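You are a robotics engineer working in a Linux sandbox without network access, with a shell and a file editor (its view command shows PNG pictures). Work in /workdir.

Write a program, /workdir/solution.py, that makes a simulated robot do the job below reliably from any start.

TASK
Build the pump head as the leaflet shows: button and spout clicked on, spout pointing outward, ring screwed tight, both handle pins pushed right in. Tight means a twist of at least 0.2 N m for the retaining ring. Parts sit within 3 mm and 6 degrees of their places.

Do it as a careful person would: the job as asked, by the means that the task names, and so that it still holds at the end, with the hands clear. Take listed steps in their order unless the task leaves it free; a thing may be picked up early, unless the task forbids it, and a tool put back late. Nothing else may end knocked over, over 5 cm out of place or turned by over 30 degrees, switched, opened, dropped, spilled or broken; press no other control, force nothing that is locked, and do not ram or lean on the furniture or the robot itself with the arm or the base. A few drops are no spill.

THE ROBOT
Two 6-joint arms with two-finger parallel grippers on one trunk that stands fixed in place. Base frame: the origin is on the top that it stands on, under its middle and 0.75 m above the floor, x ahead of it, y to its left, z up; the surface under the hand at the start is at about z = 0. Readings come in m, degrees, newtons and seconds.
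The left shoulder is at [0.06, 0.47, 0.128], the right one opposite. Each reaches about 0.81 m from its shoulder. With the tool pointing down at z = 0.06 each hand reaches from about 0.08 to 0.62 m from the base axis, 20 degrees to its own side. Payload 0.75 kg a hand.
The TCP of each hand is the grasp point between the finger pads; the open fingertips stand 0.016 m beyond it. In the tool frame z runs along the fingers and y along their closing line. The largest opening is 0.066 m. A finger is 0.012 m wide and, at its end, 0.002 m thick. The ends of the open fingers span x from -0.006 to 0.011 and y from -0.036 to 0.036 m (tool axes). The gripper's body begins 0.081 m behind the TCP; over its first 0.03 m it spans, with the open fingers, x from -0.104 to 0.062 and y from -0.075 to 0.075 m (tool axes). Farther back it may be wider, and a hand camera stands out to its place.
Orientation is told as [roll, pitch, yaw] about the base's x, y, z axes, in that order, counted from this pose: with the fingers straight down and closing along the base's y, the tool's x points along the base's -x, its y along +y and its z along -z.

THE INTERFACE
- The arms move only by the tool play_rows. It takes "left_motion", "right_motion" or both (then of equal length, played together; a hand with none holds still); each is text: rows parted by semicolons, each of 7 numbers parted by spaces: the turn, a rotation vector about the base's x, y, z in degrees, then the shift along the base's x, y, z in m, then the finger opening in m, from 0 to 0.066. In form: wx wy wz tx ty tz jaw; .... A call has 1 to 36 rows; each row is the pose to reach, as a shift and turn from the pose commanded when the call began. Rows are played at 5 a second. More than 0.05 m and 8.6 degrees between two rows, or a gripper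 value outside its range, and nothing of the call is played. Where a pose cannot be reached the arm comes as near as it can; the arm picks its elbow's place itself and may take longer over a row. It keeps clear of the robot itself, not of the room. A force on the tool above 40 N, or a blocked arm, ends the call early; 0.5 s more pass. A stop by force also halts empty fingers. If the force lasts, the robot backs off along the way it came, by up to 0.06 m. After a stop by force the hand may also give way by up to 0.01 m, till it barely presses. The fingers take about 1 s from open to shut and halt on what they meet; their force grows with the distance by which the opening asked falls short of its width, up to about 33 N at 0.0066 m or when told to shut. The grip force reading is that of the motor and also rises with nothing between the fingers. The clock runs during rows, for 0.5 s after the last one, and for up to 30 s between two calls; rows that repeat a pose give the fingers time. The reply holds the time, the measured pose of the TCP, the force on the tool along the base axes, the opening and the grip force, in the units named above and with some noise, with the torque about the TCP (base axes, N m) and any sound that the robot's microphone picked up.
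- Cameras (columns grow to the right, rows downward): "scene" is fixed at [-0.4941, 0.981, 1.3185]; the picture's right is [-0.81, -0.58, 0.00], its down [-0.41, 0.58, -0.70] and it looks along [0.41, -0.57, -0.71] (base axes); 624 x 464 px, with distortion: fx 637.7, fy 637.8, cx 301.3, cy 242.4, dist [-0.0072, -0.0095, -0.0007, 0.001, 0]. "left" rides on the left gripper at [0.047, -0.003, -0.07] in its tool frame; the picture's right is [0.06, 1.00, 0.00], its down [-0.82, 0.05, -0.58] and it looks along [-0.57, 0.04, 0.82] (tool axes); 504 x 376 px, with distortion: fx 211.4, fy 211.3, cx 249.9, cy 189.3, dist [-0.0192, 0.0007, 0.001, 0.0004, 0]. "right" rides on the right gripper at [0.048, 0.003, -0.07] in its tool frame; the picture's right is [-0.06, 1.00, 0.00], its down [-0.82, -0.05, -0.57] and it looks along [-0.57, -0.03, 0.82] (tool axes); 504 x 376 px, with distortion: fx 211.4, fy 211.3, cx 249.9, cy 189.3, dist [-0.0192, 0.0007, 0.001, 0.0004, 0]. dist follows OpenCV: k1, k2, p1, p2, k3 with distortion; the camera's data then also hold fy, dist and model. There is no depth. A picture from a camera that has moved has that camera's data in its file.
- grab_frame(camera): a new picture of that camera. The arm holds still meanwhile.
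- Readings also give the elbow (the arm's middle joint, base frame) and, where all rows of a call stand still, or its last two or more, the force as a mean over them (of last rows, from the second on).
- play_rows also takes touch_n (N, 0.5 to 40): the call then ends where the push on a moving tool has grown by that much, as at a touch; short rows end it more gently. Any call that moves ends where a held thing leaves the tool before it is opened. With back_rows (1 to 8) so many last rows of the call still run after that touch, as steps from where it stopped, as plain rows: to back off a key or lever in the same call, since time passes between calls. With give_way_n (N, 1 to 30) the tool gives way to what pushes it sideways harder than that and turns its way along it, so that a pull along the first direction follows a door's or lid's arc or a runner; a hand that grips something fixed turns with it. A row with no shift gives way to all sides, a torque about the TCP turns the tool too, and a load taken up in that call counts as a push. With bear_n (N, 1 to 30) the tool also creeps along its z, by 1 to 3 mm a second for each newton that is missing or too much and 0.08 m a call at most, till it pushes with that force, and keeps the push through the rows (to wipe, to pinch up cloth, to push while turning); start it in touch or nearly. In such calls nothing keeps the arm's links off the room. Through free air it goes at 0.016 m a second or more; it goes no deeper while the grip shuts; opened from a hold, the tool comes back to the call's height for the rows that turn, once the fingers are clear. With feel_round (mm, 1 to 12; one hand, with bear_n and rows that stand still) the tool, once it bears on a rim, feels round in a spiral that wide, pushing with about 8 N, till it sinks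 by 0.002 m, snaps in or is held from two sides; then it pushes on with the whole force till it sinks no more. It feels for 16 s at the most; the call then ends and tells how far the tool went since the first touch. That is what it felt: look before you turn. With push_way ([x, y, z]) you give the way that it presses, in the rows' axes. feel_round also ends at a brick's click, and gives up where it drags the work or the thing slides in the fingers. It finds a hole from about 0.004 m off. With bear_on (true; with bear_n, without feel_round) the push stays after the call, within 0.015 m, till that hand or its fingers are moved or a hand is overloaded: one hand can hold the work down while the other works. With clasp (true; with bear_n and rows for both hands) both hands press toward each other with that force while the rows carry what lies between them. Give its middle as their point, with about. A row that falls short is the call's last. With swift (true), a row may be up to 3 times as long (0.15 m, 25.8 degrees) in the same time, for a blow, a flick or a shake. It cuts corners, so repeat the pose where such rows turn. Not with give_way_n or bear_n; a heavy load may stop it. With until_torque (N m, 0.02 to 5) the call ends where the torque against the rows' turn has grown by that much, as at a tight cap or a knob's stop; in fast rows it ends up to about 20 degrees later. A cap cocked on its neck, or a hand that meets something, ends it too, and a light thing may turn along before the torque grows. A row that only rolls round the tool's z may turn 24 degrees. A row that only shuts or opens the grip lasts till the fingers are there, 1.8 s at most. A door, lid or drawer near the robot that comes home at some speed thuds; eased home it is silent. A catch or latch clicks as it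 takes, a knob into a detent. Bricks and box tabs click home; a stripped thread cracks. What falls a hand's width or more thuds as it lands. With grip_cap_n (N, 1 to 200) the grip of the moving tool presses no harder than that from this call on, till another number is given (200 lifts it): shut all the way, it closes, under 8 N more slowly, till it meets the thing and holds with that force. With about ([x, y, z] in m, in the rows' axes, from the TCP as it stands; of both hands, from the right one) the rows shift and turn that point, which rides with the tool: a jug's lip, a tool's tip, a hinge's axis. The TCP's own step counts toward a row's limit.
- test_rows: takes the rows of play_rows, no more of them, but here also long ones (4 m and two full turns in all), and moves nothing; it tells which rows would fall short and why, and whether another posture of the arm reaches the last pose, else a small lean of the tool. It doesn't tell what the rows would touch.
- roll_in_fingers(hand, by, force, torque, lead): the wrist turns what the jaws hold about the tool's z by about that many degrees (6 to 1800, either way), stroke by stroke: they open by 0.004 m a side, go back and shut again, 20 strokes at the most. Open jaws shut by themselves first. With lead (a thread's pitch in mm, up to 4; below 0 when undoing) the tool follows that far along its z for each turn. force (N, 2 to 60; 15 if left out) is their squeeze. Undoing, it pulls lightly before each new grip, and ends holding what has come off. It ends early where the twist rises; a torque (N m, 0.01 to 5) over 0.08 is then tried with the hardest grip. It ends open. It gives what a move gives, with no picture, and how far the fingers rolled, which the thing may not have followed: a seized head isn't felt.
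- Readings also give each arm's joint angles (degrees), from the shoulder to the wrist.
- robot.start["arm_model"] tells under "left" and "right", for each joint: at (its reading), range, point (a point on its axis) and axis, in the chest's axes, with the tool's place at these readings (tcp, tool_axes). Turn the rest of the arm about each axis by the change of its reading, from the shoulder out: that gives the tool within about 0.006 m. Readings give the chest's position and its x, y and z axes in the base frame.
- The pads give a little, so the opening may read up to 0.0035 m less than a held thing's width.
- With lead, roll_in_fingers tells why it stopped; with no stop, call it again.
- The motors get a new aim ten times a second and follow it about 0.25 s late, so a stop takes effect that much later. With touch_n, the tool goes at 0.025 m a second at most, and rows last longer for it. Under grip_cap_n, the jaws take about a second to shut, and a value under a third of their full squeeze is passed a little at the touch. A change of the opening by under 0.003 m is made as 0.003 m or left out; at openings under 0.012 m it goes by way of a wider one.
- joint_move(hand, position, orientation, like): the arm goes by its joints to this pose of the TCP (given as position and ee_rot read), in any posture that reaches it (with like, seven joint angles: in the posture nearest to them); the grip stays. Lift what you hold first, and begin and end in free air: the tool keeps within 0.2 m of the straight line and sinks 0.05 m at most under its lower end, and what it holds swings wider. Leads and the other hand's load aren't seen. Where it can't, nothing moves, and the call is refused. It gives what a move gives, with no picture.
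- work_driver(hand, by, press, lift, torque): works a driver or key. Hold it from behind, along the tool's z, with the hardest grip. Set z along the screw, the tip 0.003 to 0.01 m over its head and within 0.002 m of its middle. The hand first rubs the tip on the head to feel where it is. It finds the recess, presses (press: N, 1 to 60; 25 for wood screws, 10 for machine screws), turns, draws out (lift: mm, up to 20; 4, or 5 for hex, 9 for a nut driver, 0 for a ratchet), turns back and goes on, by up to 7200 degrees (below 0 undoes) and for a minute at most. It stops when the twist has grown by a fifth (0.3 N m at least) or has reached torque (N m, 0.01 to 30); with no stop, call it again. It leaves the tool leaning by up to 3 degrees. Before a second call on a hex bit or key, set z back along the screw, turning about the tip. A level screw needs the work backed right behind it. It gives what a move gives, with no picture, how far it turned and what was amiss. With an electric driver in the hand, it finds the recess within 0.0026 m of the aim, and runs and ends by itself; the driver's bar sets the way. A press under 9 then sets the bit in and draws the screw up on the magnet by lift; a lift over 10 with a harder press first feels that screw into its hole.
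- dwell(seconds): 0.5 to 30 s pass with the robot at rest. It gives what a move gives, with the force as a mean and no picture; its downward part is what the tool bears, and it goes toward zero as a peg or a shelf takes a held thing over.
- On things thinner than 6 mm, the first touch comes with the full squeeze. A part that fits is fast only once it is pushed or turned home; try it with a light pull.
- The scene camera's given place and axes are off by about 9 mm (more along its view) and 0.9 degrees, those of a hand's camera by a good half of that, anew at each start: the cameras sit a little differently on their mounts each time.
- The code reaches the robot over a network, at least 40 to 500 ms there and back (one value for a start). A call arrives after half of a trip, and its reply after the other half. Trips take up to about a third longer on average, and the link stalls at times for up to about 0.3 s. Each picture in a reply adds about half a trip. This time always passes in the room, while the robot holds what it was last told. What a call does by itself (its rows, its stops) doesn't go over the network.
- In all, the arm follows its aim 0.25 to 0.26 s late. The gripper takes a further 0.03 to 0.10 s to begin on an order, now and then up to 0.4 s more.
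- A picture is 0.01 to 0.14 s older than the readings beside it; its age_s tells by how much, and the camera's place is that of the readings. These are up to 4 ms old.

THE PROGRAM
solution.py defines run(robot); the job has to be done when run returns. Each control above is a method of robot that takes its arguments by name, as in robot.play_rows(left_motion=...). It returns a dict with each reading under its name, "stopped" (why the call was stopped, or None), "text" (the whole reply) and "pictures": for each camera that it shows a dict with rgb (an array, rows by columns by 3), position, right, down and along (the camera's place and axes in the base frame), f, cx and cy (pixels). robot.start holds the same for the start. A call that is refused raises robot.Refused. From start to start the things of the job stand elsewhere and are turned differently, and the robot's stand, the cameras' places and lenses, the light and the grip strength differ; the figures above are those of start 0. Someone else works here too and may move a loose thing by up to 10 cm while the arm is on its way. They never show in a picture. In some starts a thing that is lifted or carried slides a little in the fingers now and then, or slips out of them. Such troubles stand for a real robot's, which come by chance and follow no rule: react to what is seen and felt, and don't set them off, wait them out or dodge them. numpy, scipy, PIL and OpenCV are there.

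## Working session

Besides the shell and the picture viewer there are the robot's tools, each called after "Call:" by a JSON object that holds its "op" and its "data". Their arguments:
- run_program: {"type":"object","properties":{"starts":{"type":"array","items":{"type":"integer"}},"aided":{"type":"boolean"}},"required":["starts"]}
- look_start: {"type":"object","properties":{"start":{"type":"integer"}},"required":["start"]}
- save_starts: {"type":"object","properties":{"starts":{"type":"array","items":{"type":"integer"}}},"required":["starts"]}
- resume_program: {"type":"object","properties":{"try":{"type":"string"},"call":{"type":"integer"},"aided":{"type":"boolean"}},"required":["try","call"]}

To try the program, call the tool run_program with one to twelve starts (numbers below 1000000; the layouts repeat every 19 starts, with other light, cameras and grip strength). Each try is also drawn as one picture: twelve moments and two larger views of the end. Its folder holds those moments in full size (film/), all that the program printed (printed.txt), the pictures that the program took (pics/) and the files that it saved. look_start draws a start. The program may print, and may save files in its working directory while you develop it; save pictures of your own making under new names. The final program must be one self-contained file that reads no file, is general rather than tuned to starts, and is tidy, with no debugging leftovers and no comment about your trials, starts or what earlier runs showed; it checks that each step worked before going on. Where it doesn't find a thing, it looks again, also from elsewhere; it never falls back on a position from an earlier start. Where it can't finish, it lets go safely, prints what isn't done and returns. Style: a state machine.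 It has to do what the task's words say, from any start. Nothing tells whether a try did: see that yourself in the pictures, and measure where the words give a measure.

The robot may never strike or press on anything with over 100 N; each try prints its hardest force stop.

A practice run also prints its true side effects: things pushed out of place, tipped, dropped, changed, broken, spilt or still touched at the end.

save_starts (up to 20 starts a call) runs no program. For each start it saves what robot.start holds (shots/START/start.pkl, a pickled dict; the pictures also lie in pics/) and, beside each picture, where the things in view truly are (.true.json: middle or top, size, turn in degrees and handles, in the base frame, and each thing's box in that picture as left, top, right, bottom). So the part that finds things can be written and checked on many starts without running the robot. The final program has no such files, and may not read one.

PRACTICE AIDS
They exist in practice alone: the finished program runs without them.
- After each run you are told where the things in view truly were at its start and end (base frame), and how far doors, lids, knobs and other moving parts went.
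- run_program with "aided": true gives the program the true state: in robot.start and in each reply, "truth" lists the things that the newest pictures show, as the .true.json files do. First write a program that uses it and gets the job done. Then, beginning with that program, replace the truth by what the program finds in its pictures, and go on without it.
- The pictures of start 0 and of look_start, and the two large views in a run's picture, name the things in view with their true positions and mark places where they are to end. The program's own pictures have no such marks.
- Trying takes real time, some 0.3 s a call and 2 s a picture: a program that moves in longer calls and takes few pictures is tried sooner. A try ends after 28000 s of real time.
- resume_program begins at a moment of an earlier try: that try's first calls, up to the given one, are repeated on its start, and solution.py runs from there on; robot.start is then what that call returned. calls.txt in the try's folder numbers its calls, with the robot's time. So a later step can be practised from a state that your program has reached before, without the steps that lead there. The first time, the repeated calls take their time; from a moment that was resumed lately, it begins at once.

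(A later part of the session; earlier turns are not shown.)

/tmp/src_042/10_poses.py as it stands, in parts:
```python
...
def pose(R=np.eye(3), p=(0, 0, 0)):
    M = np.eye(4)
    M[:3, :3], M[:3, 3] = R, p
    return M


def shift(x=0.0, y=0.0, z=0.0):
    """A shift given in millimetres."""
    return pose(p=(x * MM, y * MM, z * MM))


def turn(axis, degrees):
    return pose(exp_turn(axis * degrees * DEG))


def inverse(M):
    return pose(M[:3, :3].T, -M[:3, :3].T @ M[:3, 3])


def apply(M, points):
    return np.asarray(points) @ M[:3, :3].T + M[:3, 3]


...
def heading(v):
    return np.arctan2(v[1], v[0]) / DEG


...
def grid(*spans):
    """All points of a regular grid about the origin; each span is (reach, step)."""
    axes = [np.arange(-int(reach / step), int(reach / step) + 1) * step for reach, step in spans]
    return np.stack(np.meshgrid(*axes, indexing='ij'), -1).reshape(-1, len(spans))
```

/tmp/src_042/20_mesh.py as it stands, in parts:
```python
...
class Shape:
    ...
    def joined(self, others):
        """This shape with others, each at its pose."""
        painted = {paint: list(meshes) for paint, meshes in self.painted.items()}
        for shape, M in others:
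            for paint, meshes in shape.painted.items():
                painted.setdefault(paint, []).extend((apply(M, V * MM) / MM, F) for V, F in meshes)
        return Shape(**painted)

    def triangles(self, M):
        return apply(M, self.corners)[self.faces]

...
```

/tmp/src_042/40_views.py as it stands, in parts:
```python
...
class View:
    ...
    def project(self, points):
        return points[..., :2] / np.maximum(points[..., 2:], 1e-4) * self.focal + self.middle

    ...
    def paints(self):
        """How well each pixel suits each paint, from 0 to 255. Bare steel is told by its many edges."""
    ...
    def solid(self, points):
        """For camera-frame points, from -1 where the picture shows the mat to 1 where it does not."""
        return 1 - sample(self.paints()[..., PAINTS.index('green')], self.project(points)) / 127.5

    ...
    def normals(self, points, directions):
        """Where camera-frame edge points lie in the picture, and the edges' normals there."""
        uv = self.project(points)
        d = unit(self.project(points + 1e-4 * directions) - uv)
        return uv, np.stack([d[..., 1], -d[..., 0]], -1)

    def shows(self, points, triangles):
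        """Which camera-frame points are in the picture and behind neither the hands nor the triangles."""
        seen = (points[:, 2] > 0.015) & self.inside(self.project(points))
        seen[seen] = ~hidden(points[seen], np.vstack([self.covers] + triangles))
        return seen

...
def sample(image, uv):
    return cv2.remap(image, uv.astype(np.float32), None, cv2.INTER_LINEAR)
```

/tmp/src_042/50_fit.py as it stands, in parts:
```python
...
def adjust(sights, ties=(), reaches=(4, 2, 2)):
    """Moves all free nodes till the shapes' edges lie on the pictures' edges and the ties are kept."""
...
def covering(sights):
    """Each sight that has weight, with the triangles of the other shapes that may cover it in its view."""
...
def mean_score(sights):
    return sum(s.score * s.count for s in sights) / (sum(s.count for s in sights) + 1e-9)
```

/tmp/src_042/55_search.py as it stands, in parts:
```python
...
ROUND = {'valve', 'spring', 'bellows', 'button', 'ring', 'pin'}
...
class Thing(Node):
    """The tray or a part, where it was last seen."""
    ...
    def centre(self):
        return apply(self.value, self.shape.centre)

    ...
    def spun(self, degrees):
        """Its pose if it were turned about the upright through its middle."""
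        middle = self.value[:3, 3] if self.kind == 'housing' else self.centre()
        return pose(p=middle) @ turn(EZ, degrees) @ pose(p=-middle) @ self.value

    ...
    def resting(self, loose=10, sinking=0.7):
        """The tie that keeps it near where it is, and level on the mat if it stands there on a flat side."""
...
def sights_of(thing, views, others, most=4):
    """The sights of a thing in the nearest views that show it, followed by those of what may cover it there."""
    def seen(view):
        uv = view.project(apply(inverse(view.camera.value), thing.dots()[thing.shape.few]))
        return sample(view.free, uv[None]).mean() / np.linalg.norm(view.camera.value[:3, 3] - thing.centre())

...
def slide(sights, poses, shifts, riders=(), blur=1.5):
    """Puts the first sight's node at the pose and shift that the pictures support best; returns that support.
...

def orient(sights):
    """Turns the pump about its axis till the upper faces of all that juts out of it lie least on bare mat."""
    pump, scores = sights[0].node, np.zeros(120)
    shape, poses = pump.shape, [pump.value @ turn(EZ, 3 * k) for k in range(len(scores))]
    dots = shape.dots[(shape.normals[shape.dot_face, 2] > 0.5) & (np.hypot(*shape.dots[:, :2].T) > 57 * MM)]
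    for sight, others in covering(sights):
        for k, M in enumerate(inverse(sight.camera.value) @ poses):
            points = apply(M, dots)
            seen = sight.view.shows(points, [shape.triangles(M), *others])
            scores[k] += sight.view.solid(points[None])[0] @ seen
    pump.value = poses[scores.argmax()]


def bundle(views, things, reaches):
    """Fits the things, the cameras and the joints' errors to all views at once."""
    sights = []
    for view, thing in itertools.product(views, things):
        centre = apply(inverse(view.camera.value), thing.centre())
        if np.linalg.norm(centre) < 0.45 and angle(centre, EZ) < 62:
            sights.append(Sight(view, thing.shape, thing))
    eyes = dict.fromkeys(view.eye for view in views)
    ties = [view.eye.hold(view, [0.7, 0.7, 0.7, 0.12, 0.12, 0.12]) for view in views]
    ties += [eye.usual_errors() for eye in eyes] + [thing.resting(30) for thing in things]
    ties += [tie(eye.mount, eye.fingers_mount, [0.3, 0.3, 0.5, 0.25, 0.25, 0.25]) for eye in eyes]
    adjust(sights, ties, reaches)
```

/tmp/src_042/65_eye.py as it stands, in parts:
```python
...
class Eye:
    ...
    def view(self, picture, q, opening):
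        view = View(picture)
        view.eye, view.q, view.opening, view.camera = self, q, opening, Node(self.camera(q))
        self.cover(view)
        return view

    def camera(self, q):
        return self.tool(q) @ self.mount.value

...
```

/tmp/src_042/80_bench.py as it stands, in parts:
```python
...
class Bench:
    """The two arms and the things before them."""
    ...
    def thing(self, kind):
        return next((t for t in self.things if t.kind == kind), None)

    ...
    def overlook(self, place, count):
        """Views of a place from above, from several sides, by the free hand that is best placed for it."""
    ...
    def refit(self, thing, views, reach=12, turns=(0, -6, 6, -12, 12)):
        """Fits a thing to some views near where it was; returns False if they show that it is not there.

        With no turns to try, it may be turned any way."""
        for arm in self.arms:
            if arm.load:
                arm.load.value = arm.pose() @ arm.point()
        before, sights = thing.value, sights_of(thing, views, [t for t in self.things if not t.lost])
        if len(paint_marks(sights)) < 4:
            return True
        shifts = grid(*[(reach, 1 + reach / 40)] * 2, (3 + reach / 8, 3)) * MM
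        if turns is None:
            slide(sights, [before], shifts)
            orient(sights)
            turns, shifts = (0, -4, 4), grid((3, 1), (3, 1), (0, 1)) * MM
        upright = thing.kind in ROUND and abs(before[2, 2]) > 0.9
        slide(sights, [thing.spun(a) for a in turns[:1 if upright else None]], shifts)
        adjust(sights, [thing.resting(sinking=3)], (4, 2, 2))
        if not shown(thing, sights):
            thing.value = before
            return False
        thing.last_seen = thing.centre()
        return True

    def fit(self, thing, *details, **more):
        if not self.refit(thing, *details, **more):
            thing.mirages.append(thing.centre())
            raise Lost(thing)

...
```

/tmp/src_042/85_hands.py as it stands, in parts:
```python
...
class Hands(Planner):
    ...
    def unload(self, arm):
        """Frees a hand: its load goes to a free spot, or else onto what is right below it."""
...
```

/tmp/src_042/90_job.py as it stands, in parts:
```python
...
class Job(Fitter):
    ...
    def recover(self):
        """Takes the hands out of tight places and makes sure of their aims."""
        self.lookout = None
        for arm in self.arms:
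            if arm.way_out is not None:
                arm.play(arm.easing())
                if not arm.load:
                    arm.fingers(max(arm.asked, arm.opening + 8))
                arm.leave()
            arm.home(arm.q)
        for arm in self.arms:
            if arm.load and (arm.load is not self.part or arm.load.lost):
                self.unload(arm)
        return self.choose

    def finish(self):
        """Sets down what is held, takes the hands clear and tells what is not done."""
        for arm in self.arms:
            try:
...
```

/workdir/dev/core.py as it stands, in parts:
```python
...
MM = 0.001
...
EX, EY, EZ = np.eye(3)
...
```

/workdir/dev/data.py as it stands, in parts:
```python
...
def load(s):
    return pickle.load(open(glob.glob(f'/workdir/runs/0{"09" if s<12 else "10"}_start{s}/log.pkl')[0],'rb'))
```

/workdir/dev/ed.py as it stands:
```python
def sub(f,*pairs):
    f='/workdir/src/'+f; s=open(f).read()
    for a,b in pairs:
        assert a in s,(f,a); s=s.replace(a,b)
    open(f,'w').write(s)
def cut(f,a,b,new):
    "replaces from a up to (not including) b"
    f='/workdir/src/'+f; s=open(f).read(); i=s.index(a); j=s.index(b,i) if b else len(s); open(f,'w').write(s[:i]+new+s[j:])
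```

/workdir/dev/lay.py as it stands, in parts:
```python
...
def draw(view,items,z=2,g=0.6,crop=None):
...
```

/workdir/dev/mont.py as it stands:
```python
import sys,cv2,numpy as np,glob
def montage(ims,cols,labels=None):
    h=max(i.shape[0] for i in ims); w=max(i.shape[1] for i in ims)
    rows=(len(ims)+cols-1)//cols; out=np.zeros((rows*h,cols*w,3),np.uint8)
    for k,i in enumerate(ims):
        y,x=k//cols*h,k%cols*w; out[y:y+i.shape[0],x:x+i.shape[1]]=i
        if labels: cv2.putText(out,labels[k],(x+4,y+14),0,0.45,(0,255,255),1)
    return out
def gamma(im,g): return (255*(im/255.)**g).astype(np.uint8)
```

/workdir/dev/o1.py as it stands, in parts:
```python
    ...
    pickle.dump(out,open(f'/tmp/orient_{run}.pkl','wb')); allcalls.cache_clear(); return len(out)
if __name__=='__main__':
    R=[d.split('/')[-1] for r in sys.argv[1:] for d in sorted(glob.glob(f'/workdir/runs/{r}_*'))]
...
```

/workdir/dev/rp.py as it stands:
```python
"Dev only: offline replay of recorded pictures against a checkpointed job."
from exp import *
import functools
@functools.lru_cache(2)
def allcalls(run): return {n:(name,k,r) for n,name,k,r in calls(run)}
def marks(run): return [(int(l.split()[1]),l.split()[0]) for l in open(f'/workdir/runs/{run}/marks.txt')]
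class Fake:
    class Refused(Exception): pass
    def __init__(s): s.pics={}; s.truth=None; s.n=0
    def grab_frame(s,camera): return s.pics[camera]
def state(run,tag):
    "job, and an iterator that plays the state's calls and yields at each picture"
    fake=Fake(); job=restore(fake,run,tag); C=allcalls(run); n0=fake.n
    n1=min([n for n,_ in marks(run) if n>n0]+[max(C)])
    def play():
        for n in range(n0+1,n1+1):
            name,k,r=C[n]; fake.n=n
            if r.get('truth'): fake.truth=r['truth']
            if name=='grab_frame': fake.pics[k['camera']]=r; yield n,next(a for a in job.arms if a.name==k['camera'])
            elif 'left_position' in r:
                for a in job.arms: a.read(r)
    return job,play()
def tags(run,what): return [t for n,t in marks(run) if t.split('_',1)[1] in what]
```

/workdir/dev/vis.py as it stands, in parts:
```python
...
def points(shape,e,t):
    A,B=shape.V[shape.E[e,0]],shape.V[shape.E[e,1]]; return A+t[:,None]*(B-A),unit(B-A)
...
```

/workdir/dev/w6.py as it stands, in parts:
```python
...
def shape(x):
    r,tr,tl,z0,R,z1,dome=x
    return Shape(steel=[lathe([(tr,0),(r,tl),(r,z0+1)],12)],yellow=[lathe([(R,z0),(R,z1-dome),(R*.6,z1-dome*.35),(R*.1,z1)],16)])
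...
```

Call:
{"op": "run_program", "data": {"starts": [74,77], "aided": true}}

```text
start 74: the program ran to its end; ended at 848 s after 417 calls; force stops 0; side effects: pump spout is still touched; picture: runs/042_start74/film.png
truly, at the start (base frame, m): pump housing middle [0.201, 0.095, 0.027], turned -134.0 degrees; air valve middle [0.446, 0.103, 0.017], turned 148.0 degrees; pump spring middle [0.392, 0.028, 0.017], turned 45.0 degrees; pump bellows middle [0.112, -0.174, 0.023], turned 4.0 degrees; carrying handle middle [0.377, -0.129, 0.008], turned -172.0 degrees; handle pin middle [0.316, 0.296, 0.016], turned 93.0 degrees; handle pin middle [0.316, 0.221, 0.016], turned 93.0 degrees; pump button middle [0.218, -0.093, 0.009], turned 32.0 degrees; retaining ring middle [0.199, -0.203, 0.01], turned -26.0 degrees; pouring spout middle [0.238, 0.342, 0.015], turned -32.0 degrees; leaflet middle [0.576, 0.043, 0.133], turned -88.0 degrees
truly, at the end (base frame, m): pump housing middle [0.247, 0.007, 0.027], turned 61.0 degrees; carrying handle middle [0.377, -0.129, 0.008], turned -172.0 degrees; handle pin middle [0.316, 0.296, 0.016], turned 93.0 degrees; handle pin middle [0.316, 0.221, 0.016], turned 93.0 degrees; pump button middle [0.247, 0.007, 0.067], turned -120.0 degrees; retaining ring middle [0.247, 0.007, 0.056], turned -73.0 degrees; pouring spout middle [0.39, -0.093, 0.091], turned 97.0 degrees; leaflet middle [0.576, 0.043, 0.133], turned -88.0 degrees
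fetch: there is no room for this grip on the spout
fetch: the fingers closed to 10.4 mm on the spout

start 77: the program ran to its end; ended at 1323 s after 681 calls; force stops 0; side effects: none; picture: runs/042_start77/film.png
truly, at the start (base frame, m): pump housing middle [0.363, 0.033, 0.027], turned 8.0 degrees; air valve middle [0.46, 0.136, 0.017], turned 148.0 degrees; pump spring middle [0.472, 0.187, 0.017], turned -45.0 degrees; pump bellows middle [0.179, -0.298, 0.023], turned -104.0 degrees; carrying handle middle [0.375, -0.138, 0.008], turned 86.0 degrees; handle pin middle [0.366, 0.296, 0.016], turned 93.0 degrees; handle pin middle [0.366, 0.221, 0.016], turned 93.0 degrees; pump button middle [0.155, -0.181, 0.009], turned -115.0 degrees; retaining ring middle [0.258, -0.139, 0.01], turned -103.0 degrees; pouring spout middle [0.291, 0.333, 0.015], turned -24.0 degrees; leaflet middle [0.624, 0.007, 0.133], turned -93.0 degrees
truly, at the end (base frame, m): pump housing middle [0.264, -0.001, 0.027], turned 90.0 degrees; carrying handle middle [0.231, -0.001, 0.036], turned 90.0 degrees; handle pin middle [0.264, 0.046, 0.035], turned -89.0 degrees; handle pin middle [0.263, -0.049, 0.035], turned 94.0 degrees; pump button middle [0.264, -0.001, 0.067], turned -178.0 degrees; retaining ring middle [0.263, -0.001, 0.056], turned -149.0 degrees; pouring spout middle [0.348, -0.003, 0.037], turned 88.0 degrees; bezel ring middle [0.369, 0.64, 0.006], turned -90.0 degrees
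The pump head is built.
```

```bash
cd /workdir/dev; export OMP_NUM_THREADS=1 OPENBLAS_NUM_THREADS=1 PYTHONPATH=.:$PYTHONPATH; grep -n -A60 "screw \['screw'\]" ../runs/042_start74/log.txt | tail -62 | cut -c1-170; python3 o1.py 042
```

```text
98:== 270 t None screw ['screw']
99-    fit housing sc [0.57] paint 0.83 at [204.  86.  37.] yaw 135 true (200 92 27 y-134 t0)
100-    screw_stroke 300
101:== 295 t 599.2 screw ['screw']
102-    fit housing sc [0.56] paint 0.84 at [203.  88.  37.] yaw 134 true (200 95 27 y-135 t0)
103-    screw_stroke 210
104:== 319 t 649.6 screw ['screw']
105-    fit housing sc [0.49] paint 0.80 at [205.  91.  37.] yaw -89 true (201 99 27 y-175 t0)
106-    screw_stroke 0
107-    fit housing sc [0.5  0.56] paint 0.89 at [203.  94.  37.] yaw 48 true (199 101 27 y139 t0)
108-== 343 t None arrange ['spout']
109-    fit housing sc [0.53] paint 0.79 at [202.  95.  38.] yaw 48 true (199 101 27 y139 t0)
110-    fit housing sc [0.51 0.53] paint 0.78 at [203.  95.  38.] yaw 48 true (199 101 27 y139 t0)
111-    take left housing w 59.7 z [ 0.    0.02 -1.  ] held [-0.2  0.   0.8 -0.1 -0.   0.1]
112-    fit housing sc [0.48] paint 0.87 at [251.  -0.  37.] yaw -29 true (247 7 27 y61 t0)
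113-== 361 t None fetch ['spout']
114-    fit spout sc [0.57] paint 0.78 at [243. 337.  14.] yaw -31 true (238 342 15 y-32 t90)
115-    fit spout sc [0.53 0.5 ] paint 0.75 at [244. 337.  14.] yaw -30 true (238 342 15 y-32 t90)
116-    take !! there is no room for this grip on the spout left spout w 17.4 z [-0.21  0.23 -0.95] held 
117-fetch: there is no room for this grip on the spout
118-== 367 t None recover ['spout']
119-== 369 t 757.3 arrange ['spout']
120-== 369 t 757.3 fetch ['spout']
121-    fit spout sc [0.61] paint 0.79 at [243. 336.  16.] yaw -32 true (238 342 15 y-32 t90)
122-    fit spout sc [0.55 0.6 ] paint 0.81 at [243. 336.  16.] yaw -32 true (238 342 15 y-32 t90)
123-    take !! the fingers closed to 10.4 mm on the spout left spout w 10.4 z [ 0.04  0.12 -0.99] held 
124-fetch: the fingers closed to 10.4 mm on the spout
125-== 380 t 778.1 recover ['spout']
126-== 385 t 785.8 arrange ['spout']
127-== 385 t 785.8 fetch ['spout']
128-    fit spout sc [0.65] paint 0.82 at [247. 334.  17.] yaw -39 true (241 341 15 y-41 t90)
129-    fit spout sc [0.65 0.62] paint 0.83 at [247. 334.  17.] yaw -39 true (241 341 15 y-41 t90)
130-    take left spout w 9.6 z [-0.11  0.2  -0.97] held [-0.   0.   0.1  2.4 -0.9 -1.5]
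131-== 397 t None fetch ['spout']
132-    take right spout w 16.8 z [ 0.43  0.4  -0.81] held [ 0.1 -0.  -0.4 -0.1 -0.2 -0.4]
133-== 417 t None fetch ['spout']
134-== 417 t None insert ['spout']
[16, 23]
```

```bash
cd /workdir/dev; export OMP_NUM_THREADS=1 OPENBLAS_NUM_THREADS=1 PYTHONPATH=.:$PYTHONPATH; cat > o2.py <<'E'
"scores of all turns by several kinds of evidence -> /tmp/osc.pkl"
from rp import *
from multiprocessing import Pool
wrap=lambda a:(a+180)%360-180
def build(c):
    pump=Thing('housing',c['value']); pump.shape=SHAPES['housing'].joined([(SHAPES[k],M) for k,M in c['fitted'] if k not in('valve','spring')])
    return pump,sights_of(pump,c['views'],[Thing(k,M) for k,M in c['others']])
def one(f):
    out=[]
    for c in pickle.load(open(f,'rb')):
        if any(k in('spout','handle') for k,_ in c['fitted']): continue
        pump,sights=build(c); shape=pump.shape; P=pump.value
        P=pose(p=P[:3,3])@turn(EZ,c['yaw']); poses=[P@turn(EZ,3*k) for k in range(120)]
        dots=shape.dots[(shape.normals[shape.dot_face,2]>0.5)&(np.hypot(*shape.dots[:,:2].T)>57*MM)]
        S={k:np.zeros(120) for k in('solid','dark','seen','edge','ecount')}
        for sight,others in covering(sights):
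            v=sight.view
            for k,M in enumerate(inverse(sight.camera.value)@poses):
                p=apply(M,dots); seen=v.shows(p,[shape.triangles(M),*others])
                S['solid'][k]+=v.solid(p[None])[0]@seen; S['seen'][k]+=seen.sum()
                S['dark'][k]+=(sample(v.paints()[...,PAINTS.index('gloss')],v.project(p[None]))[0]/127.5-1)@seen
        # edges after adjusting, for the true and the flipped pose
        E=[]
        for a in (0,180):
            pump.value=P@turn(EZ,a)
            slide(sights,[pump.spun(b) for b in (0,-4,4)],grid((3,1),(3,1),(0,1))*MM)
            adjust(sights,[pump.resting(sinking=3)],(4,2,2)); whole=mean_score(sights)
            e=n=0
            for s in sights:
                if s.weight and s.count:
                    jut=np.hypot(*s.points[:,:2].T)>57*MM
                    liking=(s.strengths*np.exp(-0.8*s.offsets**2)).max(1)
                    e+=(s.trust*liking)[jut].sum(); n+=s.trust[jut].sum()
            E.append((whole,e,n))
        out.append((c['run'],c['tag'],c['what'],c['n'],S,E))
    return out
if __name__=='__main__':
    with Pool(2,maxtasksperchild=2) as p: R=sum(p.map(one,sorted(glob.glob('/tmp/orient_*.pkl')),1),[])
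    pickle.dump(R,open('/tmp/osc.pkl','wb')); print(len(R))
E
time python3 o2.py
cat > o3.py <<'E'
import pickle,numpy as np
R=pickle.load(open('/tmp/osc.pkl','rb')); off=abs((np.arange(120)*3+180)%360-180)
V={'solid':lambda S:S['solid'],'dark':lambda S:S['dark'],'mix':lambda S:(S['solid']+S['dark'])/2,'mix-.3':lambda S:(S['solid']+S['dark'])/2-0.3*S['seen'],'solid-.4':lambda S:S['solid']-0.4*S['seen'],'mix-.5':lambda S:(S['solid']+S['dark'])/2-0.5*S['seen']}
for grp,sel in (('screw1',lambda r:r[2]=='screw' and r[3]==1),('screw2',lambda r:r[2]=='screw' and r[3]==2),('other1',lambda r:r[2]!='screw' and r[3]==1),('other2',lambda r:r[2]!='screw' and r[3]==2)):
    Q=[r for r in R if sel(r)]; print(grp,len(Q))
    for name,f in V.items():
        e=np.array([off[f(r[4]).argmax()] for r in Q]); m=np.array([(f(r[4])[off<10].max()-f(r[4])[off>25].max())/(r[4]['seen'].max()+1e-9) for r in Q])
        print('  %-9s flips %d other %d margin'%(name,(e>165).sum(),((e>12)&(e<=165)).sum()),np.percentile(m,[0,5,25,50]).round(2))
    d=np.array([r[5][0][0]-r[5][1][0] for r in Q]); j=np.array([r[5][0][1]/(r[5][0][2]+5)-r[5][1][1]/(r[5][1][2]+5) for r in Q])
    print('  whole edge wrong',(d<0).sum(),np.percentile(d,[0,5,25,50]).round(3),' jut edge wrong',(j<0).sum(),np.percentile(j,[0,5,25,50]).round(3))
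E
python3 o3.py
```

```text
463
screw1 76
  solid     flips 2 other 1 margin [-0.1   0.02  0.13  0.21]
  dark      flips 4 other 0 margin [-0.29 -0.01  0.13  0.2 ]
  mix       flips 2 other 0 margin [-0.07  0.02  0.14  0.21]
  mix-.3    flips 3 other 0 margin [-0.1   0.07  0.15  0.2 ]
  solid-.4  flips 1 other 0 margin [-0.05  0.07  0.16  0.21]
  mix-.5    flips 3 other 0 margin [-0.12  0.08  0.15  0.21]
  whole edge wrong 0 [0.025 0.032 0.039 0.048]  jut edge wrong 0 [0.147 0.201 0.295 0.349]
screw2 25
  solid     flips 0 other 0 margin [0.04 0.12 0.17 0.21]
  dark      flips 0 other 0 margin [0.02 0.03 0.15 0.18]
  mix       flips 0 other 0 margin [0.03 0.09 0.16 0.19]
  mix-.3    flips 0 other 0 margin [0.06 0.09 0.17 0.2 ]
  solid-.4  flips 0 other 0 margin [0.1  0.11 0.18 0.21]
  mix-.5    flips 0 other 0 margin [0.05 0.11 0.16 0.2 ]
  whole edge wrong 0 [0.019 0.037 0.05  0.054]  jut edge wrong 0 [0.079 0.19  0.296 0.316]
other1 185
  solid     flips 37 other 11 margin [-0.54 -0.28 -0.01  0.17]
  dark      flips 41 other 20 margin [-0.56 -0.32 -0.05  0.09]
  mix       flips 40 other 12 margin [-0.39 -0.27 -0.01  0.14]
  mix-.3    flips 28 other 12 margin [-0.29 -0.14  0.02  0.14]
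  solid-.4  flips 20 other 10 margin [-0.22 -0.13  0.05  0.15]
  mix-.5    flips 20 other 16 margin [-0.26 -0.12  0.02  0.12]
  whole edge wrong 0 [0.012 0.025 0.035 0.054]  jut edge wrong 0 [0.    0.11  0.237 0.309]
other2 177
  solid     flips 28 other 10 margin [-0.43 -0.25  0.03  0.19]
  dark      flips 37 other 15 margin [-0.57 -0.26 -0.02  0.13]
  mix       flips 32 other 11 margin [-0.39 -0.21  0.01  0.15]
  mix-.3    flips 26 other 12 margin [-0.31 -0.11  0.03  0.15]
  solid-.4  flips 19 other 9 margin [-0.2  -0.11  0.06  0.16]
  mix-.5    flips 16 other 13 margin [-0.27 -0.08  0.04  0.13]
  whole edge wrong 0 [0.013 0.023 0.039 0.052]  jut edge wrong 1 [-0.     0.125  0.263  0.32 ]
real	0m48.204s
user	1m33.320s
sys	0m1.261s
```

```bash
cd /workdir/dev; export OMP_NUM_THREADS=1 OPENBLAS_NUM_THREADS=1 PYTHONPATH=.:$PYTHONPATH; cat ed.py; cat ../src/82_plans.py ../src/75_grips.py
```

```text
def sub(f,*pairs):
    f='/workdir/src/'+f; s=open(f).read()
    for a,b in pairs:
        assert a in s,(f,a); s=s.replace(a,b)
    open(f,'w').write(s)
def cut(f,a,b,new):
    "replaces from a up to (not including) b"
    f='/workdir/src/'+f; s=open(f).read(); i=s.index(a); j=s.index(b,i) if b else len(s); open(f,'w').write(s[:i]+new+s[j:])
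# ------------------------------------------------------------------------------------------- planning

# A part's seats in the housing; how far out along its axis it enters and is fed to; how well it is aimed;
# the cost of a view that is good enough for that; and how far from its seat it may end up.
Fit = collections.namedtuple('Fit', 'seats entry stages tolerance view leeway')
FITS = {
    'valve': Fit([shift(z=14)], 12, [4], [0.6, 0.6, 1, 1.5, 1.5, 30], 1.5, [3, 3, 3]),
    'spring': Fit([shift(z=20)], 9, [3], [0.8, 0.8, 1, 1.5, 1.5, 30], 1.5, [3, 3, 3]),
    'bellows': Fit([shift(z=20)], 34, [28, 15, 1.5], [0.5, 0.5, 1, 0.7, 0.7, 30], 1.5, [3, 3, 3]),
    'button': Fit([shift(z=58)], 8, [2], [0.5, 0.5, 1, 1, 1, 30], 1.5, [4, 4, 4]),
    'ring': Fit([shift(z=52)], 10, [0.5], [0.5, 0.5, 1, 0.6, 0.6, 30], 1.5, [3, 3, 3]),
    'spout': Fit([shift(64.2, 0, 18.9)], 11, [6], [0.4, 0.4, 1, 1, 1, 1], 1, [4, 4, 4]),
    'handle': Fit([shift(z=27.7)], 16.5, [5, 0.5], [1, 0.8, 1, 0.6, 0.6, 0.6], 1, [1.8, 3, 3]),
    'pin': Fit([shift(0, side * 30, 35.7) @ turn(EX, -side * 90) for side in (1, -1)],
               24, [20, 13, 5], [0.4, 0.4, 1, 1, 1, 30], 0.75, [3, 3, 18]),
}
HANDLE_GAP = 4                                               # the handle comes down this far short of its stops
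APPROACH = shift(-18, 0, -50)                                # from a grip to the pose at which its thing is looked at
STANCES = np.array([pose(p=MIDDLE + spot) @ turn(EZ, yaw)
                    for spot in grid((0.17, 0.02), (0.21, 0.02), (0, 1)) for yaw in range(0, 360, 30)])
MEETINGS = np.array([pose(p=MIDDLE + spot + EZ * z) @ turn(EZ, yaw) @ turn(EX, roll) @ turn(EY, pitch)
                     for spot in grid((0.1, 0.1), (0.1, 0.1), (0, 1)) for z in (0.09, 0.14, 0.2, 0.3)
                     for yaw, roll, pitch in grid((40, 20), (15, 15), (20, 20))])
LOOKOUTS = lookouts((30, 42, 54, 66), (140, 165, 200, 245, 300))
PIN_HEAD = shift(z=35)

# A way for a part into a hand; if the other hand passes it on, that hand's grip and the pose at which they meet.
Route = collections.namedtuple('Route', 'cost arm grip tool first meeting')
# A way to work on the pump, with poses in the housing's frame.
Option = collections.namedtuple('Option', 'cost arm grip tool above seat route')


def effort(arm, M):
    """The cost of one or many tool poses: the arm's strain and the tool's lean."""
    lean = np.arccos(np.clip(-M[..., 2, 2], -1, 1)) / DEG
    return arm.strain(M) + np.where(lean < 56, (lean / 25) ** 2, np.inf)


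def price(option, stances):
    """The cost of an option with the pump at one or many poses."""
    return option.cost + effort(option.arm, stances @ option.tool) + 0.3 * option.arm.strain(stances @ option.above)


class Planner(Bench):
    """Chooses hands, grips and places."""

    def takings(self, thing, families):
        """For each free arm and each family of grips, the easiest way to take a thing where it lies."""
        dots, mat = self.obstacles(thing.centre(), thing), thing.lowest() / MM * (thing.lowest() < 5 * MM)
        for arm, family in itertools.product(self.free_arms(), families):
            tools = thing.value @ np.array([grip.tool for grip in family])
            cost, k = cheapest(effort(arm, tools) + 0.3 * arm.strain(tools @ APPROACH),
                               lambda k: cramped(tools[k], dots, family[k], family[k].wide, mat))
            if k is not None:
                yield Route(cost, arm, family[k], family[k].tool, None, None)

    def holds(self, thing, families=()):
        """The ways to have a part in a hand with a grip of some families, or with any; the easiest first."""
        arm, families = self.holder(thing), families or SHIFTING[thing.kind] + FITTING[thing.kind]
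        if arm:
            return [Route(0, arm, arm.grip, inverse(arm.point()), None, None) for f in families if arm.grip in f]
        return sorted(self.takings(thing, families), key=first)

    def passing(self, giving, grips):
        """The easiest way for the other hand to take a part over with one of some grips, or None."""
        giver, taker, dots = giving.arm, giving.arm.other, self.obstacles()
        fingers, best = apply(giving.tool, hand_dots(round(giving.grip.width + 6))), None
        for grip in grips:
            a, b = giving.tool[:3, 2], grip.tool[:3, 2]
            room = min(clearance(grip.tool @ back, fingers, grip.width, grip.wide, mat=-1000)
                       for back in (np.eye(4), APPROACH)) if angle(a, b) > 70 else 0
            least = 4 + giving.cost + 3 * ramp(room, 8, 2) + (angle(b, -EZ) / 25) ** 2
            if room > 2 and (best is None or least < best.cost - 1):
                across = unit(b - a) * giver.side
                up = unit(np.cross(across, np.cross(0.01 * giving.tool[:3, 0] - a - b, across)))
                X = MEETINGS @ inverse(pose(np.c_[np.cross(across, up), across, up], grip.site[:3, 3]))
                hands = (giver, X @ giving.tool), (taker, X @ grip.tool), (taker, X @ grip.tool @ APPROACH)
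                over_pump = ramp(np.linalg.norm(X[:, :2, 3] - self.pump.value[:2, 3], axis=1), 0.13, 0.06)
                cost, k = cheapest(sum(arm.strain(M) for arm, M in hands) + 6 * X[:, 2, 3] + over_pump, lambda k: max(
                    0 if clearance(M[k], dots, 0, OPEN) > 25 else np.inf for _, M in hands))
                if k is not None and (best is None or least + cost < best.cost):
                    best = Route(least + cost, taker, grip, grip.tool, giving.grip, X[k])
        return best

    def free_seats(self, kind):
        return [seat for seat in FITS[kind].seats
                if all(t.kind != kind or distance(M, seat) > 30 for t, M in self.fitted.items())]

    def seat_of(self, part, slack=1):
        """The free seat in which a part sits, by what was last seen and heard of it; else None."""
        for seat in [] if part.unfit else self.free_seats(part.kind):
            M = inverse(self.pump.value @ seat) @ part.value
            turned = angle(M[:3, 2], EZ) if part.kind in ROUND else np.linalg.norm(log_turn(M[:3, :3])) / DEG
            if max(*abs(M[:3, 3]) / MM / FITS[part.kind].leeway, turned / (10 if part.kind == 'pin' else 6)) < slack:
                return seat

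    def on_pump(self, part):
        under = relief([self.pump])[cells(part.dots())]
        return np.any((under > 0) & (part.dots()[:, 2] > 18 * MM))

    def fittings(self, thing):
        """The options for bringing a part to a free seat: at once, or else by way of the other hand."""
        options = self.seatings(thing, self.holds(thing, FITTING[thing.kind]))
        if all(option.cost + (angle(option.tool[:3, 2], -EZ) / 25) ** 2 > 3 for option in options):
            givings = self.holds(thing)
            for family in FITTING[thing.kind]:
                routes = filter(None, (self.passing(giving, family) for giving in givings))
                options += self.seatings(thing, sorted(itertools.islice(routes, 4), key=first)[:2])
        return options

    def seatings(self, thing, routes):
        fit, options, spins = FITS[thing.kind], [], SPINS if thing.kind in ROUND else [0]
        for route, seat, spin in itertools.product(routes, self.free_seats(thing.kind), spins):
            seat = shift(-HANDLE_GAP * (thing.kind == 'handle')) @ seat @ turn(EZ, spin)
            tool, outside = seat @ shift(z=fit.stages[-1]) @ route.tool, seat @ shift(z=fit.entry + 9)
            if tool[2, 2] < -0.55:
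                cost = route.cost / 2 + cramped(tool, self.pump.shape.dots, route.grip, route.grip.width + 4)
                above = shift(z=SAFE_HEIGHT + 6 - outside[2, 3] / MM) @ outside @ route.tool
                options.append(Option(cost, route.arm, route.grip, tool, above, seat, route))
        return [option for option in options if option.cost < np.inf]

    def pokings(self, arm, seat):
        """The options for pushing on the head of a pin with an edge of the shut fingers."""
        head, options = seat @ PIN_HEAD, []
        for swing, lean, (spin, x) in itertools.product(range(-30, 31, 15), (30, 40, 50), ((0, 7.9), (180, -1.9))):
            edge, slant = shift(x, 0, TIP_Z), turn(EZ, heading(head[:3, 2]) + swing) @ turn(EY, lean) @ turn(EZ, spin)
            tool = pose(p=head[:3, 3] - MM * EZ) @ slant @ DOWN @ inverse(edge)
            above = pose(p=0.03 * head[:3, 2] + 0.05 * EZ) @ tool
            options.append(Option((swing / 30) ** 2 + (50 - lean) / 30, arm, Grip(edge, 0, 0), tool, above, seat, None))
        return options

    def screwings(self):
        """The options for taking the ring from straight above."""
        grips = [Grip(shift(z=62), 59.8, 5, spin, pad=0) for spin in range(0, 360, 5)]
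        return [Option(0, arm, grip, grip.tool, grip.tool @ shift(z=-35), None, None)
                for arm in self.arms for grip in grips]

    def easiest(self, options):
        """The cost of the best of some options with the pump where it stands, and that option."""
        def hindrance(k):
            option = options[k]
            M = self.pump.value @ option.tool
            tight = 0.5 * cramped(M, self.obstacles(M[:3, 3], self.pump), option.grip, option.grip.width + 4)
            if not option.route or tight == np.inf:
                return tight
            return tight + 2 * max(0, self.lookout_for(option)[0] - FITS[self.part.kind].view)

        cost, k = cheapest(np.array([price(option, self.pump.value) for option in options]), hindrance)
        return cost, None if k is None else options[k]

    def crowding(self, stances):
        """The cost of places for the pump that are out of the way or near other things."""
        dots, spots = self.obstacles(but=self.pump), stances[:, :2, 3]
        room = 118 if any(t.kind == 'ring' for t in self.fitted) else 90
        gaps = [cKDTree(dots[dots[:, 2] > low * MM, :2]).query(spots)[0] / MM - radius
                for low, radius in ((0, 60), (8.5, 80), (24, room), (120, 135))]
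        return np.sum(((spots - MIDDLE[:2]) / 0.13) ** 2, 1) + 2 * ramp(np.min(gaps, 0), 12, -25), np.min(gaps[:2], 0)

    def trouble_at(self, stance, teams):
        """The cost of a step with the pump at some pose, with all that would hinder the hands and their sight."""
        now, self.pump.value = self.pump.value, stance
        cost = min(sum(self.easiest(role)[0] for role in team) for team in teams)
        self.pump.value = now
        return cost

    def pump_move(self, teams, urge):
        """A better place for the pump, if moving it is worth while: arm, grip and goal; else None.

        Each team lists roles that have to be filled at once, and each role lists its options."""
        stances = np.vstack([[self.pump.value], STANCES])
        costs, gaps = self.crowding(stances)
        staying = urge + costs[0] + 2 * self.trouble_at(self.pump.value, teams)
        stances, costs = STANCES[gaps[1:] > 5], costs[1:][gaps[1:] > 5]
        least = np.min([sum(functools.reduce(np.minimum, (price(o, stances) for o in role), np.inf + costs)
                            for role in team) for team in teams], 0)
        families = FITTING['pump' if any(t.kind == 'ring' for t in self.fitted) else 'housing']
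        routes = list(self.takings(self.pump, singly(families)))
        if not routes:
            return None
        carrying = 0.25 * np.array([route.cost + effort(route.arm, stances @ route.tool) for route in routes])
        costs += carrying.min(0) + 2 * np.linalg.norm(stances[:, :3, 3] - self.pump.value[:3, 3], axis=1)
        rough, best = costs + 2 * least, (staying - 2.5, None)
        for _ in range(16):
            k = rough.argmin()
            if rough[k] < best[0]:
                route, total = routes[carrying[:, k].argmin()], costs[k] + 2 * self.trouble_at(stances[k], teams)
                best = min(best, (total, (route.arm, route.grip, stances[k])), key=first)
                rough[np.linalg.norm((stances - stances[k])[:, :2] * [1, 1, 1, 8], axis=(1, 2)) < 0.6] = np.inf
        return best[1]

    def lookout_for(self, option):
        """The cost of the pose from which the other hand best sees a part about to enter its seat, and that pose."""
        part, watcher, around = self.part.shape, option.arm.other, self.pump.dots()
        goal = self.pump.value @ option.seat @ shift(z=FITS[self.part.kind].entry + 2.5)
        M, target = goal @ option.route.tool, apply(goal, part.centre * [0, 0, 0.5])
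        around = around[np.linalg.norm(around - target, axis=1) < 0.02 + part.radius]
        marks = np.vstack([apply(goal, part.dots[part.few]), around[np.linspace(0, len(around) - 1, 140).astype(int)]])
        covers = np.vstack([hand(round(option.grip.width)).triangles(M), part.triangles(goal),
                            self.pump.shape.triangles(self.pump.value)])
        worker = [apply(N, hand_dots(OPEN)) for N in (M, self.pump.value @ option.tool, self.pump.value @ option.above)]
        dots = np.vstack([self.obstacles(target), *worker])
        poses = pose(p=target) @ LOOKOUTS
        cameras = (poses @ watcher.mount.value)[:, :3, 3]

        def unseen(k):
            if clearance(poses[k], dots, OPEN, OPEN) < 12:
                return np.inf
            x, y, z = apply(inverse(poses[k] @ watcher.mount.value), marks).T
            blocks = np.vstack([covers, hand(OPEN).triangles(poses[k])]) - cameras[k]
            seen = (abs(x) < 1.1 * z) & (abs(y) < 0.8 * z) & ~hidden(marks - cameras[k], blocks)
            return -0.7 * np.log(np.clip(seen.reshape(2, -1).mean(1) / 0.35, 0.01, 1)).sum()

        blur = np.linalg.norm(cameras - target, axis=1) / (0.4 + abs(unit(cameras - target) @ M[:3, 1]))
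        cost, k = cheapest(0.3 * watcher.strain(poses) + np.log(blur / 0.1), unseen)
        return cost, None if k is None else poses[k]

    def free_spot(self, arm):
        """A pose in which to lay the load on the bare mat, with the hand upright, where it is easy to take again."""
        def awkward(M):
            tool = M @ inverse(arm.point())
            return angle(tool[:3, 2], -EZ) + 3 * distance(tool, over_mat(tool, arm.grip.wide))

        shape, dots, spins = arm.load.shape, self.obstacles(), SPINS if arm.load.kind in ROUND else [0]
        M = min((laid(shape, rest @ turn(EZ, spin)) for rest in RESTS[arm.load.kind] for spin in spins), key=awkward)
        steps = np.repeat(grid((0.18, 0.02), (0.3, 0.02), (0, 1)), 12, 0)
        goals = np.array([pose(p=MIDDLE + 0.15 * arm.side * EY + step) @ turn(EZ, 30 * k) @ M
                          for k, step in enumerate(steps)])
        tools = goals @ inverse(arm.point())
        outlines = goals[:, :2, :3] @ shape.dots[shape.few[::2]].T + goals[:, :2, 3:]
        free = cKDTree(dots[:, :2]).query(outlines.transpose(0, 2, 1), distance_upper_bound=0.06)[0].min(1)
        costs = np.sum((steps / 0.12) ** 2, 1) + np.where(free > 0.012, 10 * ramp(free, 0.06, 0.012), np.inf)
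        _, k = cheapest(costs + arm.strain(tools), lambda k: cramped(tools[k], dots, arm.grip, OPEN, -100))
        if k is None:
            raise Trouble(f'there is no free spot for the {arm.load.kind}')
        return goals[k]
# ---------------------------------------------------------------------------------------------- grips

PAD_X, TIP_Z = 2.5, 16                                       # the middle and the end of the pads in the tool's frame
SPINS = np.arange(0, 360, 15)


class Grip:
    """A way to take a part: the pads close on a site whose z is a cylinder's axis, and reach past it by a depth."""

    def __init__(self, site, width, depth, spin=0, pitch=0, pad=PAD_X):
        self.site, self.width = site @ turn(EZ, spin), width
        self.held = shift(pad, 0, TIP_Z - depth) @ inverse(turn(EY, pitch) @ DOWN)       # the site in the tool's frame
        self.tool = self.site @ inverse(self.held)                                       # the tool in the part's frame
        self.wide = np.clip(width + 9, 13.5, OPEN)


def grips(site, width, depth, pitches=(0, 10, 20), spins=SPINS):
    """Families of grips, pitched either way; those of one family differ only by a turn about the site's axis."""
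    pitches = sorted({sign * pitch for pitch in pitches for sign in (1, -1)} - {-180})
    return [[Grip(site, width, depth, spin, pitch) for spin in spins] for pitch in pitches]


def singly(families):
    return [[grip] for family in families for grip in family]


def flanks(site, width, depth, spin=90, pitches=(90,)):
    """Grips from the flat sides of the spout."""
    return singly(grips(site, width, depth, pitches, [side + a for side in (spin, spin + 180) for a in (0, -12, 12)]))


FITTING = {                                                  # grips with which a part can go to its place
    'housing': grips(shift(z=50), 53.6, 3.5),
    'pump': grips(shift(z=60), 59.8, 6),
    'valve': grips(shift(z=29), 9.8, 4, (0, 10, 20, 30)),
    'spring': grips(shift(z=29), 23, 4, (0, 10, 20, 30)),
    'bellows': grips(shift(z=42.5), 11, 3.3),
    'button': grips(shift(z=11), 40, 5),
    'ring': grips(shift(z=11), 59.8, 6),
    'spout': singly(grips(shift(z=27), 16.8, 5, spins=(0, 180))),
    'handle': singly(grips(shift(-69.9, 0, 8), 12.6, 4.5, spins=(90, 270))),
    'pin': grips(shift(z=30.5), 12.6, 4, (60, 70, 80))[3:],
}
SHIFTING = {                                                 # grips with which it can be laid elsewhere or passed on
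    'valve': grips(shift(z=5), 5.2, 2.3, (65, 90, 115, 180)) + grips(shift(z=26), 9.8, 3, (45, 75, 105)),
    'spring': grips(shift(z=7), 23, 4, (65, 90, 115)) + grips(shift(z=27), 23, 4, (45,)),
    'bellows': grips(shift(z=14), 47.8, 5, (65, 90, 115, 160, 180)) + grips(shift(z=28), 47.8, 4, (0, 30, 40, 48, 54)),
    'button': grips(shift(z=1), 46.5, 5, (135, 155, 180)) + grips(shift(z=11), 40, 4, (30, 40, 50)),
    'ring': grips(shift(z=8), 59.8, 4, (135, 155, 180)) + grips(shift(z=11), 59.8, 4, (30, 40, 50)),
    'spout': sum((flanks(shift(x, 0, 26.8) @ ON_SIDE, 8.6, 4) for x in (19, 26, 31)), [])
             + flanks(shift(45, 0, 15) @ turn(EY, -19), 8.6, 4) + flanks(shift(z=5), 9.4, 4)
             + flanks(shift(z=17.5) @ ON_SIDE, 35, 4) + singly(grips(shift(z=4), 9.4, 4, (135, 160, 180), (0, 180))),
    'handle': singly(grips(shift(-69.9, 0, 8), 12.6, 4, (35, 50), (90, 270)))
              + singly(sum((grips(shift(-30, y, 8), 12.6, 4, (0, 20, 40), (0, 180)) for y in (47.7, -47.7)), [])),
    'pin': grips(shift(z=30.5), 12.6, 4, (0, 45, 90, 105, 120)) + grips(shift(z=7), 4.4, 2, (65, 90, 115, 180)),
}


def box_corners(box):
    return np.array(list(itertools.product(*box.T)))


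def clearance(M, dots, shut, opened, load=None, mat=0):
    """How many mm the hand at pose M, its fingers between two openings, keeps from the mat and from some dots."""
    boxes = [*HAND_BOXES] + ([] if load is None else [load])
    tips = box_corners(np.array([(-2, -opened / 2 - 2, TIP_Z), (8, opened / 2 + 2, TIP_Z)]))
    least = apply(M, np.vstack([tips, *map(box_corners, boxes)]) * MM)[:, 2].min() / MM - mat
    points = M[:3, :3].T @ (dots - M[:3, 3]).T / MM
    x, y, back = points[0], abs(points[1]), TIP_Z - points[2]
    fingers = np.max([-back, back - 97, 0.94 * (-2 - 0.36 * back - x), x - 8 - 0.2 * back,
                      0.92 * (y - opened / 2 - 2 - 0.43 * back), shut / 2 + 0.1 * back - y], 0)
    gaps = [np.maximum(low[:, None] - points, points - high[:, None]).max(0) for low, high in boxes]
    return np.min([fingers, *gaps], initial=least)


def over_mat(M, opening):
    """A tool pose, lifted if need be till the hand clears the mat."""
    return shift(z=max(0, -clearance(M, np.zeros((0, 3)), opening, opening))) @ M


def cramped(M, dots, grip, opened, mat=0):
    """The cost of the lack of room for a grip; endless if the hand would run into something."""
    room = clearance(M, dots, grip.width, opened, mat=mat)
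    return 2 * ramp(room, 7, 0) ** 2 + 3 * ramp(room, 0.5, -1) if room > -1 else np.inf
```

```bash
cd /workdir/dev; export OMP_NUM_THREADS=1 OPENBLAS_NUM_THREADS=1 PYTHONPATH=.:$PYTHONPATH; python3 - <<'E'
from ed import *
cut('55_search.py','def orient(sights):','def bundle(','''def orient(sights):
    """Turns the pump about its axis till its edges fit best.

    It tries the turns in which the tops of all that juts out of it lie least on bare mat, and their opposites."""
    pump, scores, fits = sights[0].node, np.zeros(120), []
    shape, poses = pump.shape, [pump.value @ turn(EZ, 3 * k) for k in range(120)]
    dots = shape.dots[(shape.normals[shape.dot_face, 2] > 0.5) & (np.hypot(*shape.dots[:, :2].T) > 57 * MM)]
    for sight, others in covering(sights):
        for k, M in enumerate(inverse(sight.camera.value) @ poses):
            points = apply(M, dots)
            seen = sight.view.shows(points, [shape.triangles(M), *others])
            scores[k] += (sight.view.solid(points[None])[0] - 0.4) @ seen
    for _ in range(2):
        k = scores.argmax()
        for pump.value in poses[k % 60::60]:
            slide(sights, [pump.spun(a) for a in (0, -4, 4)], grid((3, 1), (3, 1), (0, 1)) * MM)
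            adjust(sights, [pump.resting(sinking=3)])
            fits.append((mean_score(sights), pump.value))
        scores[(np.arange(120) - k + 5) % 60 <= 10] = -np.inf
    pump.value = max(fits, key=first)[1]


''')
sub('80_bench.py',('''        if turns is None:
            slide(sights, [before], shifts)
            orient(sights)
            turns, shifts = (0, -4, 4), grid((3, 1), (3, 1), (0, 1)) * MM
        upright = thing.kind in ROUND and abs(before[2, 2]) > 0.9
        slide(sights, [thing.spun(a) for a in turns[:1 if upright else None]], shifts)
        adjust(sights, [thing.resting(sinking=3)], (4, 2, 2))
''','''        upright = thing.kind in ROUND and abs(before[2, 2]) > 0.9
        slide(sights, [before] if upright or turns is None else [thing.spun(a) for a in turns], shifts)
        if turns is None:
            orient(sights)
        adjust(sights, [thing.resting(sinking=3)])
'''))
sub('90_job.py',('''                self.unload(arm)
        return self.choose

    def finish''','''                self.unload(arm)
        if self.troubles[len(self.steps)] % 3 == 0 and not self.pump.lost:
            self.fit(self.pump, self.overlook(self.pump.centre(), 2), 10, None)
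        return self.choose

    def finish'''),('"""Takes the hands out of tight places and makes sure of their aims."""','"""Takes the hands out of tight places. When troubles pile up, it also finds anew how the pump stands."""'))
E
cd ..; python3 build.py; cd dev; grep -n "turns\b" ../src/*.py | cut -c1-150; cat > o4.py <<'E'
"refit with free turn on the collected views"
from o2 import *
def one(f):
    out=[]; rng=np.random.default_rng(0)
    for c in pickle.load(open(f,'rb')):
        pump,sights=build(c); b=Bench.__new__(Bench); b.arms=[]; b.things=[pump]+[Thing(k,M) for k,M in c['others']]
        for t in b.things: t.lost=False
        pump.value=shift(*rng.uniform(-6,6,2))@pump.spun(rng.uniform(0,360)); t=time.time()
        ok=b.refit(pump,c['views'],10,None)
        out.append((c['run'],c['tag'],c['what'],c['n'],len(c['fitted']),ok,wrap(heading(pump.value[:3,0])-c['yaw']),time.time()-t))
    return out
with Pool(2,maxtasksperchild=2) as p: R=sum(p.map(one,sorted(glob.glob('/tmp/orient_*.pkl')),1),[])
print(len(R),'time',np.mean([r[-1] for r in R]).round(2),'err',np.percentile([abs(r[6]) for r in R],[50,90,95]).round(1))
for w in('screw','arrange','insert','pinch'):
    for n in(1,2):
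        Q=[r for r in R if r[2]==w and r[3]==n]; print(w,n,len(Q),'not shown',sum(not r[5] for r in Q),'wrong',[(r[0][2:],r[1],round(r[6])) for r in Q if r[5] and abs(r[6])>5][:8])
E
time python3 o4.py
```

```text
../src/50_fit.py:39:        """Takes the edge points that should be visible now; returns their directions.
../src/55_search.py:222:    """Puts the first sight's node at the pose and shift that the pictures support best; returns that support.
../src/55_search.py:249:    It tries the turns in which the tops of all that juts out of it lie least on bare mat, and their opposites."""
../src/70_arm.py:145:        """Notes that the load has left the grip, and where; returns it. It may still be between the fingers."""
../src/80_bench.py:172:    def refit(self, thing, views, reach=12, turns=(0, -6, 6, -12, 12)):
../src/80_bench.py:173:        """Fits a thing to some views near where it was; returns False if they show that it is not there.
../src/80_bench.py:175:        With no turns to try, it may be turned any way."""
../src/80_bench.py:184:        slide(sights, [before] if upright or turns is None else [thing.spun(a) for a in turns], shifts)
../src/80_bench.py:185:        if turns is None:
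../src/85_hands.py:81:        """Stands the pump in a better place if that is worth while; returns whether it did."""
../src/88_fitting.py:31:            self.fit(self.pump, [watcher.look()], 25, turns=range(-6, 7, 2))
../src/88_fitting.py:78:        """Feeds the load toward its seat, stage by stage; returns whether it followed to the last."""
../src/88_fitting.py:107:        """Pushes the load harder and harder till it clicks; returns whether it did."""
../src/88_fitting.py:128:        """Takes the ring from above and turns it till it resists or the wrist ends; returns how far it turned freely.
../src/90_job.py:11:    """Each state does one thing, checks it and returns the next state. Any trouble leads to the state recover."""
../src/90_job.py:27:        """Counts one more event for the present step; returns how many there were before."""
../src/90_job.py:86:        """Moves or turns the pump if the next step is hard to do where it stands, or if it bars the way to the part."""
696 time 0.37 err [ 0.6  2.1 97.3]
screw 1 76 not shown 0 wrong []
screw 2 25 not shown 0 wrong []
arrange 1 193 not shown 1 wrong [('7_start20', '48_arrange', 173), ('7_start21', '85_arrange', 179), ('8_start41', '98_arrange', 34), ('8_start41', '348_arrange', -127), ('8_start43', '92_arrange', -96), ('8_start44', '175_arrange', 7), ('8_start46', '101_arrange', -97), ('0_start60', '95_arrange', 12)]
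arrange 2 181 not shown 2 wrong [('7_start20', '48_arrange', -31), ('7_start21', '85_arrange', 177), ('8_start41', '98_arrange', -154), ('8_start43', '48_arrange', -150), ('8_start44', '175_arrange', 7), ('8_start47', '48_arrange', -155), ('0_start60', '95_arrange', 10), ('0_start61', '1051_arrange', -77)]
insert 1 100 not shown 0 wrong [('7_start20', '454_insert', 170), ('7_start22', '367_insert', 63), ('7_start23', '411_insert', -156), ('7_start29', '425_insert', -175), ('8_start49', '475_insert', -172), ('0_start65', '663_insert', -160), ('0_start67', '376_insert', -150), ('0_start69', '426_insert', 171)]
insert 2 100 not shown 0 wrong [('7_start20', '454_insert', -159), ('7_start22', '367_insert', 52), ('7_start23', '411_insert', -156), ('7_start26', '512_insert', 151), ('8_start47', '926_insert', 18), ('8_start49', '475_insert', -176), ('0_start65', '663_insert', -160), ('0_start68', '620_insert', -173)]
pinch 1 21 not shown 0 wrong []
pinch 2 0 not shown 0 wrong []
real	2m14.692s
user	4m15.808s
sys	0m4.053s
```

```bash
cd /workdir/dev; export OMP_NUM_THREADS=1 OPENBLAS_NUM_THREADS=1 PYTHONPATH=.:$PYTHONPATH; cat > o5.py <<'E'
from o2 import *
from lay import draw
from mont import montage
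ims=[];L=[]
for a in sys.argv[1:]:
    run,tag=a.split(':'); c=next(c for c in pickle.load(open(f'/tmp/orient_{run}.pkl','rb')) if c['tag']==tag and c['n']==1)
    pump,sights=build(c); b=Bench.__new__(Bench); b.arms=[]; b.things=[pump]+[Thing(k,M) for k,M in c['others']]
    for t in b.things: t.lost=False
    pump.value=pump.spun(100); b.refit(pump,c['views'],10,None)
    ims.append(draw(c['views'][0],[(pump.shape,pump.value)],1)); L.append(a+' %d'%wrap(heading(pump.value[:3,0])-c['yaw']))
cv2.imwrite('../v/fp.png',montage(ims,3,L))
E
python3 o5.py 037_start20:48_arrange 037_start21:85_arrange 038_start41:98_arrange 038_start41:348_arrange 038_start43:92_arrange 038_start46:101_arrange 037_start20:454_insert 037_start22:367_insert 040_start65:663_insert
```

```text
(no output)
```

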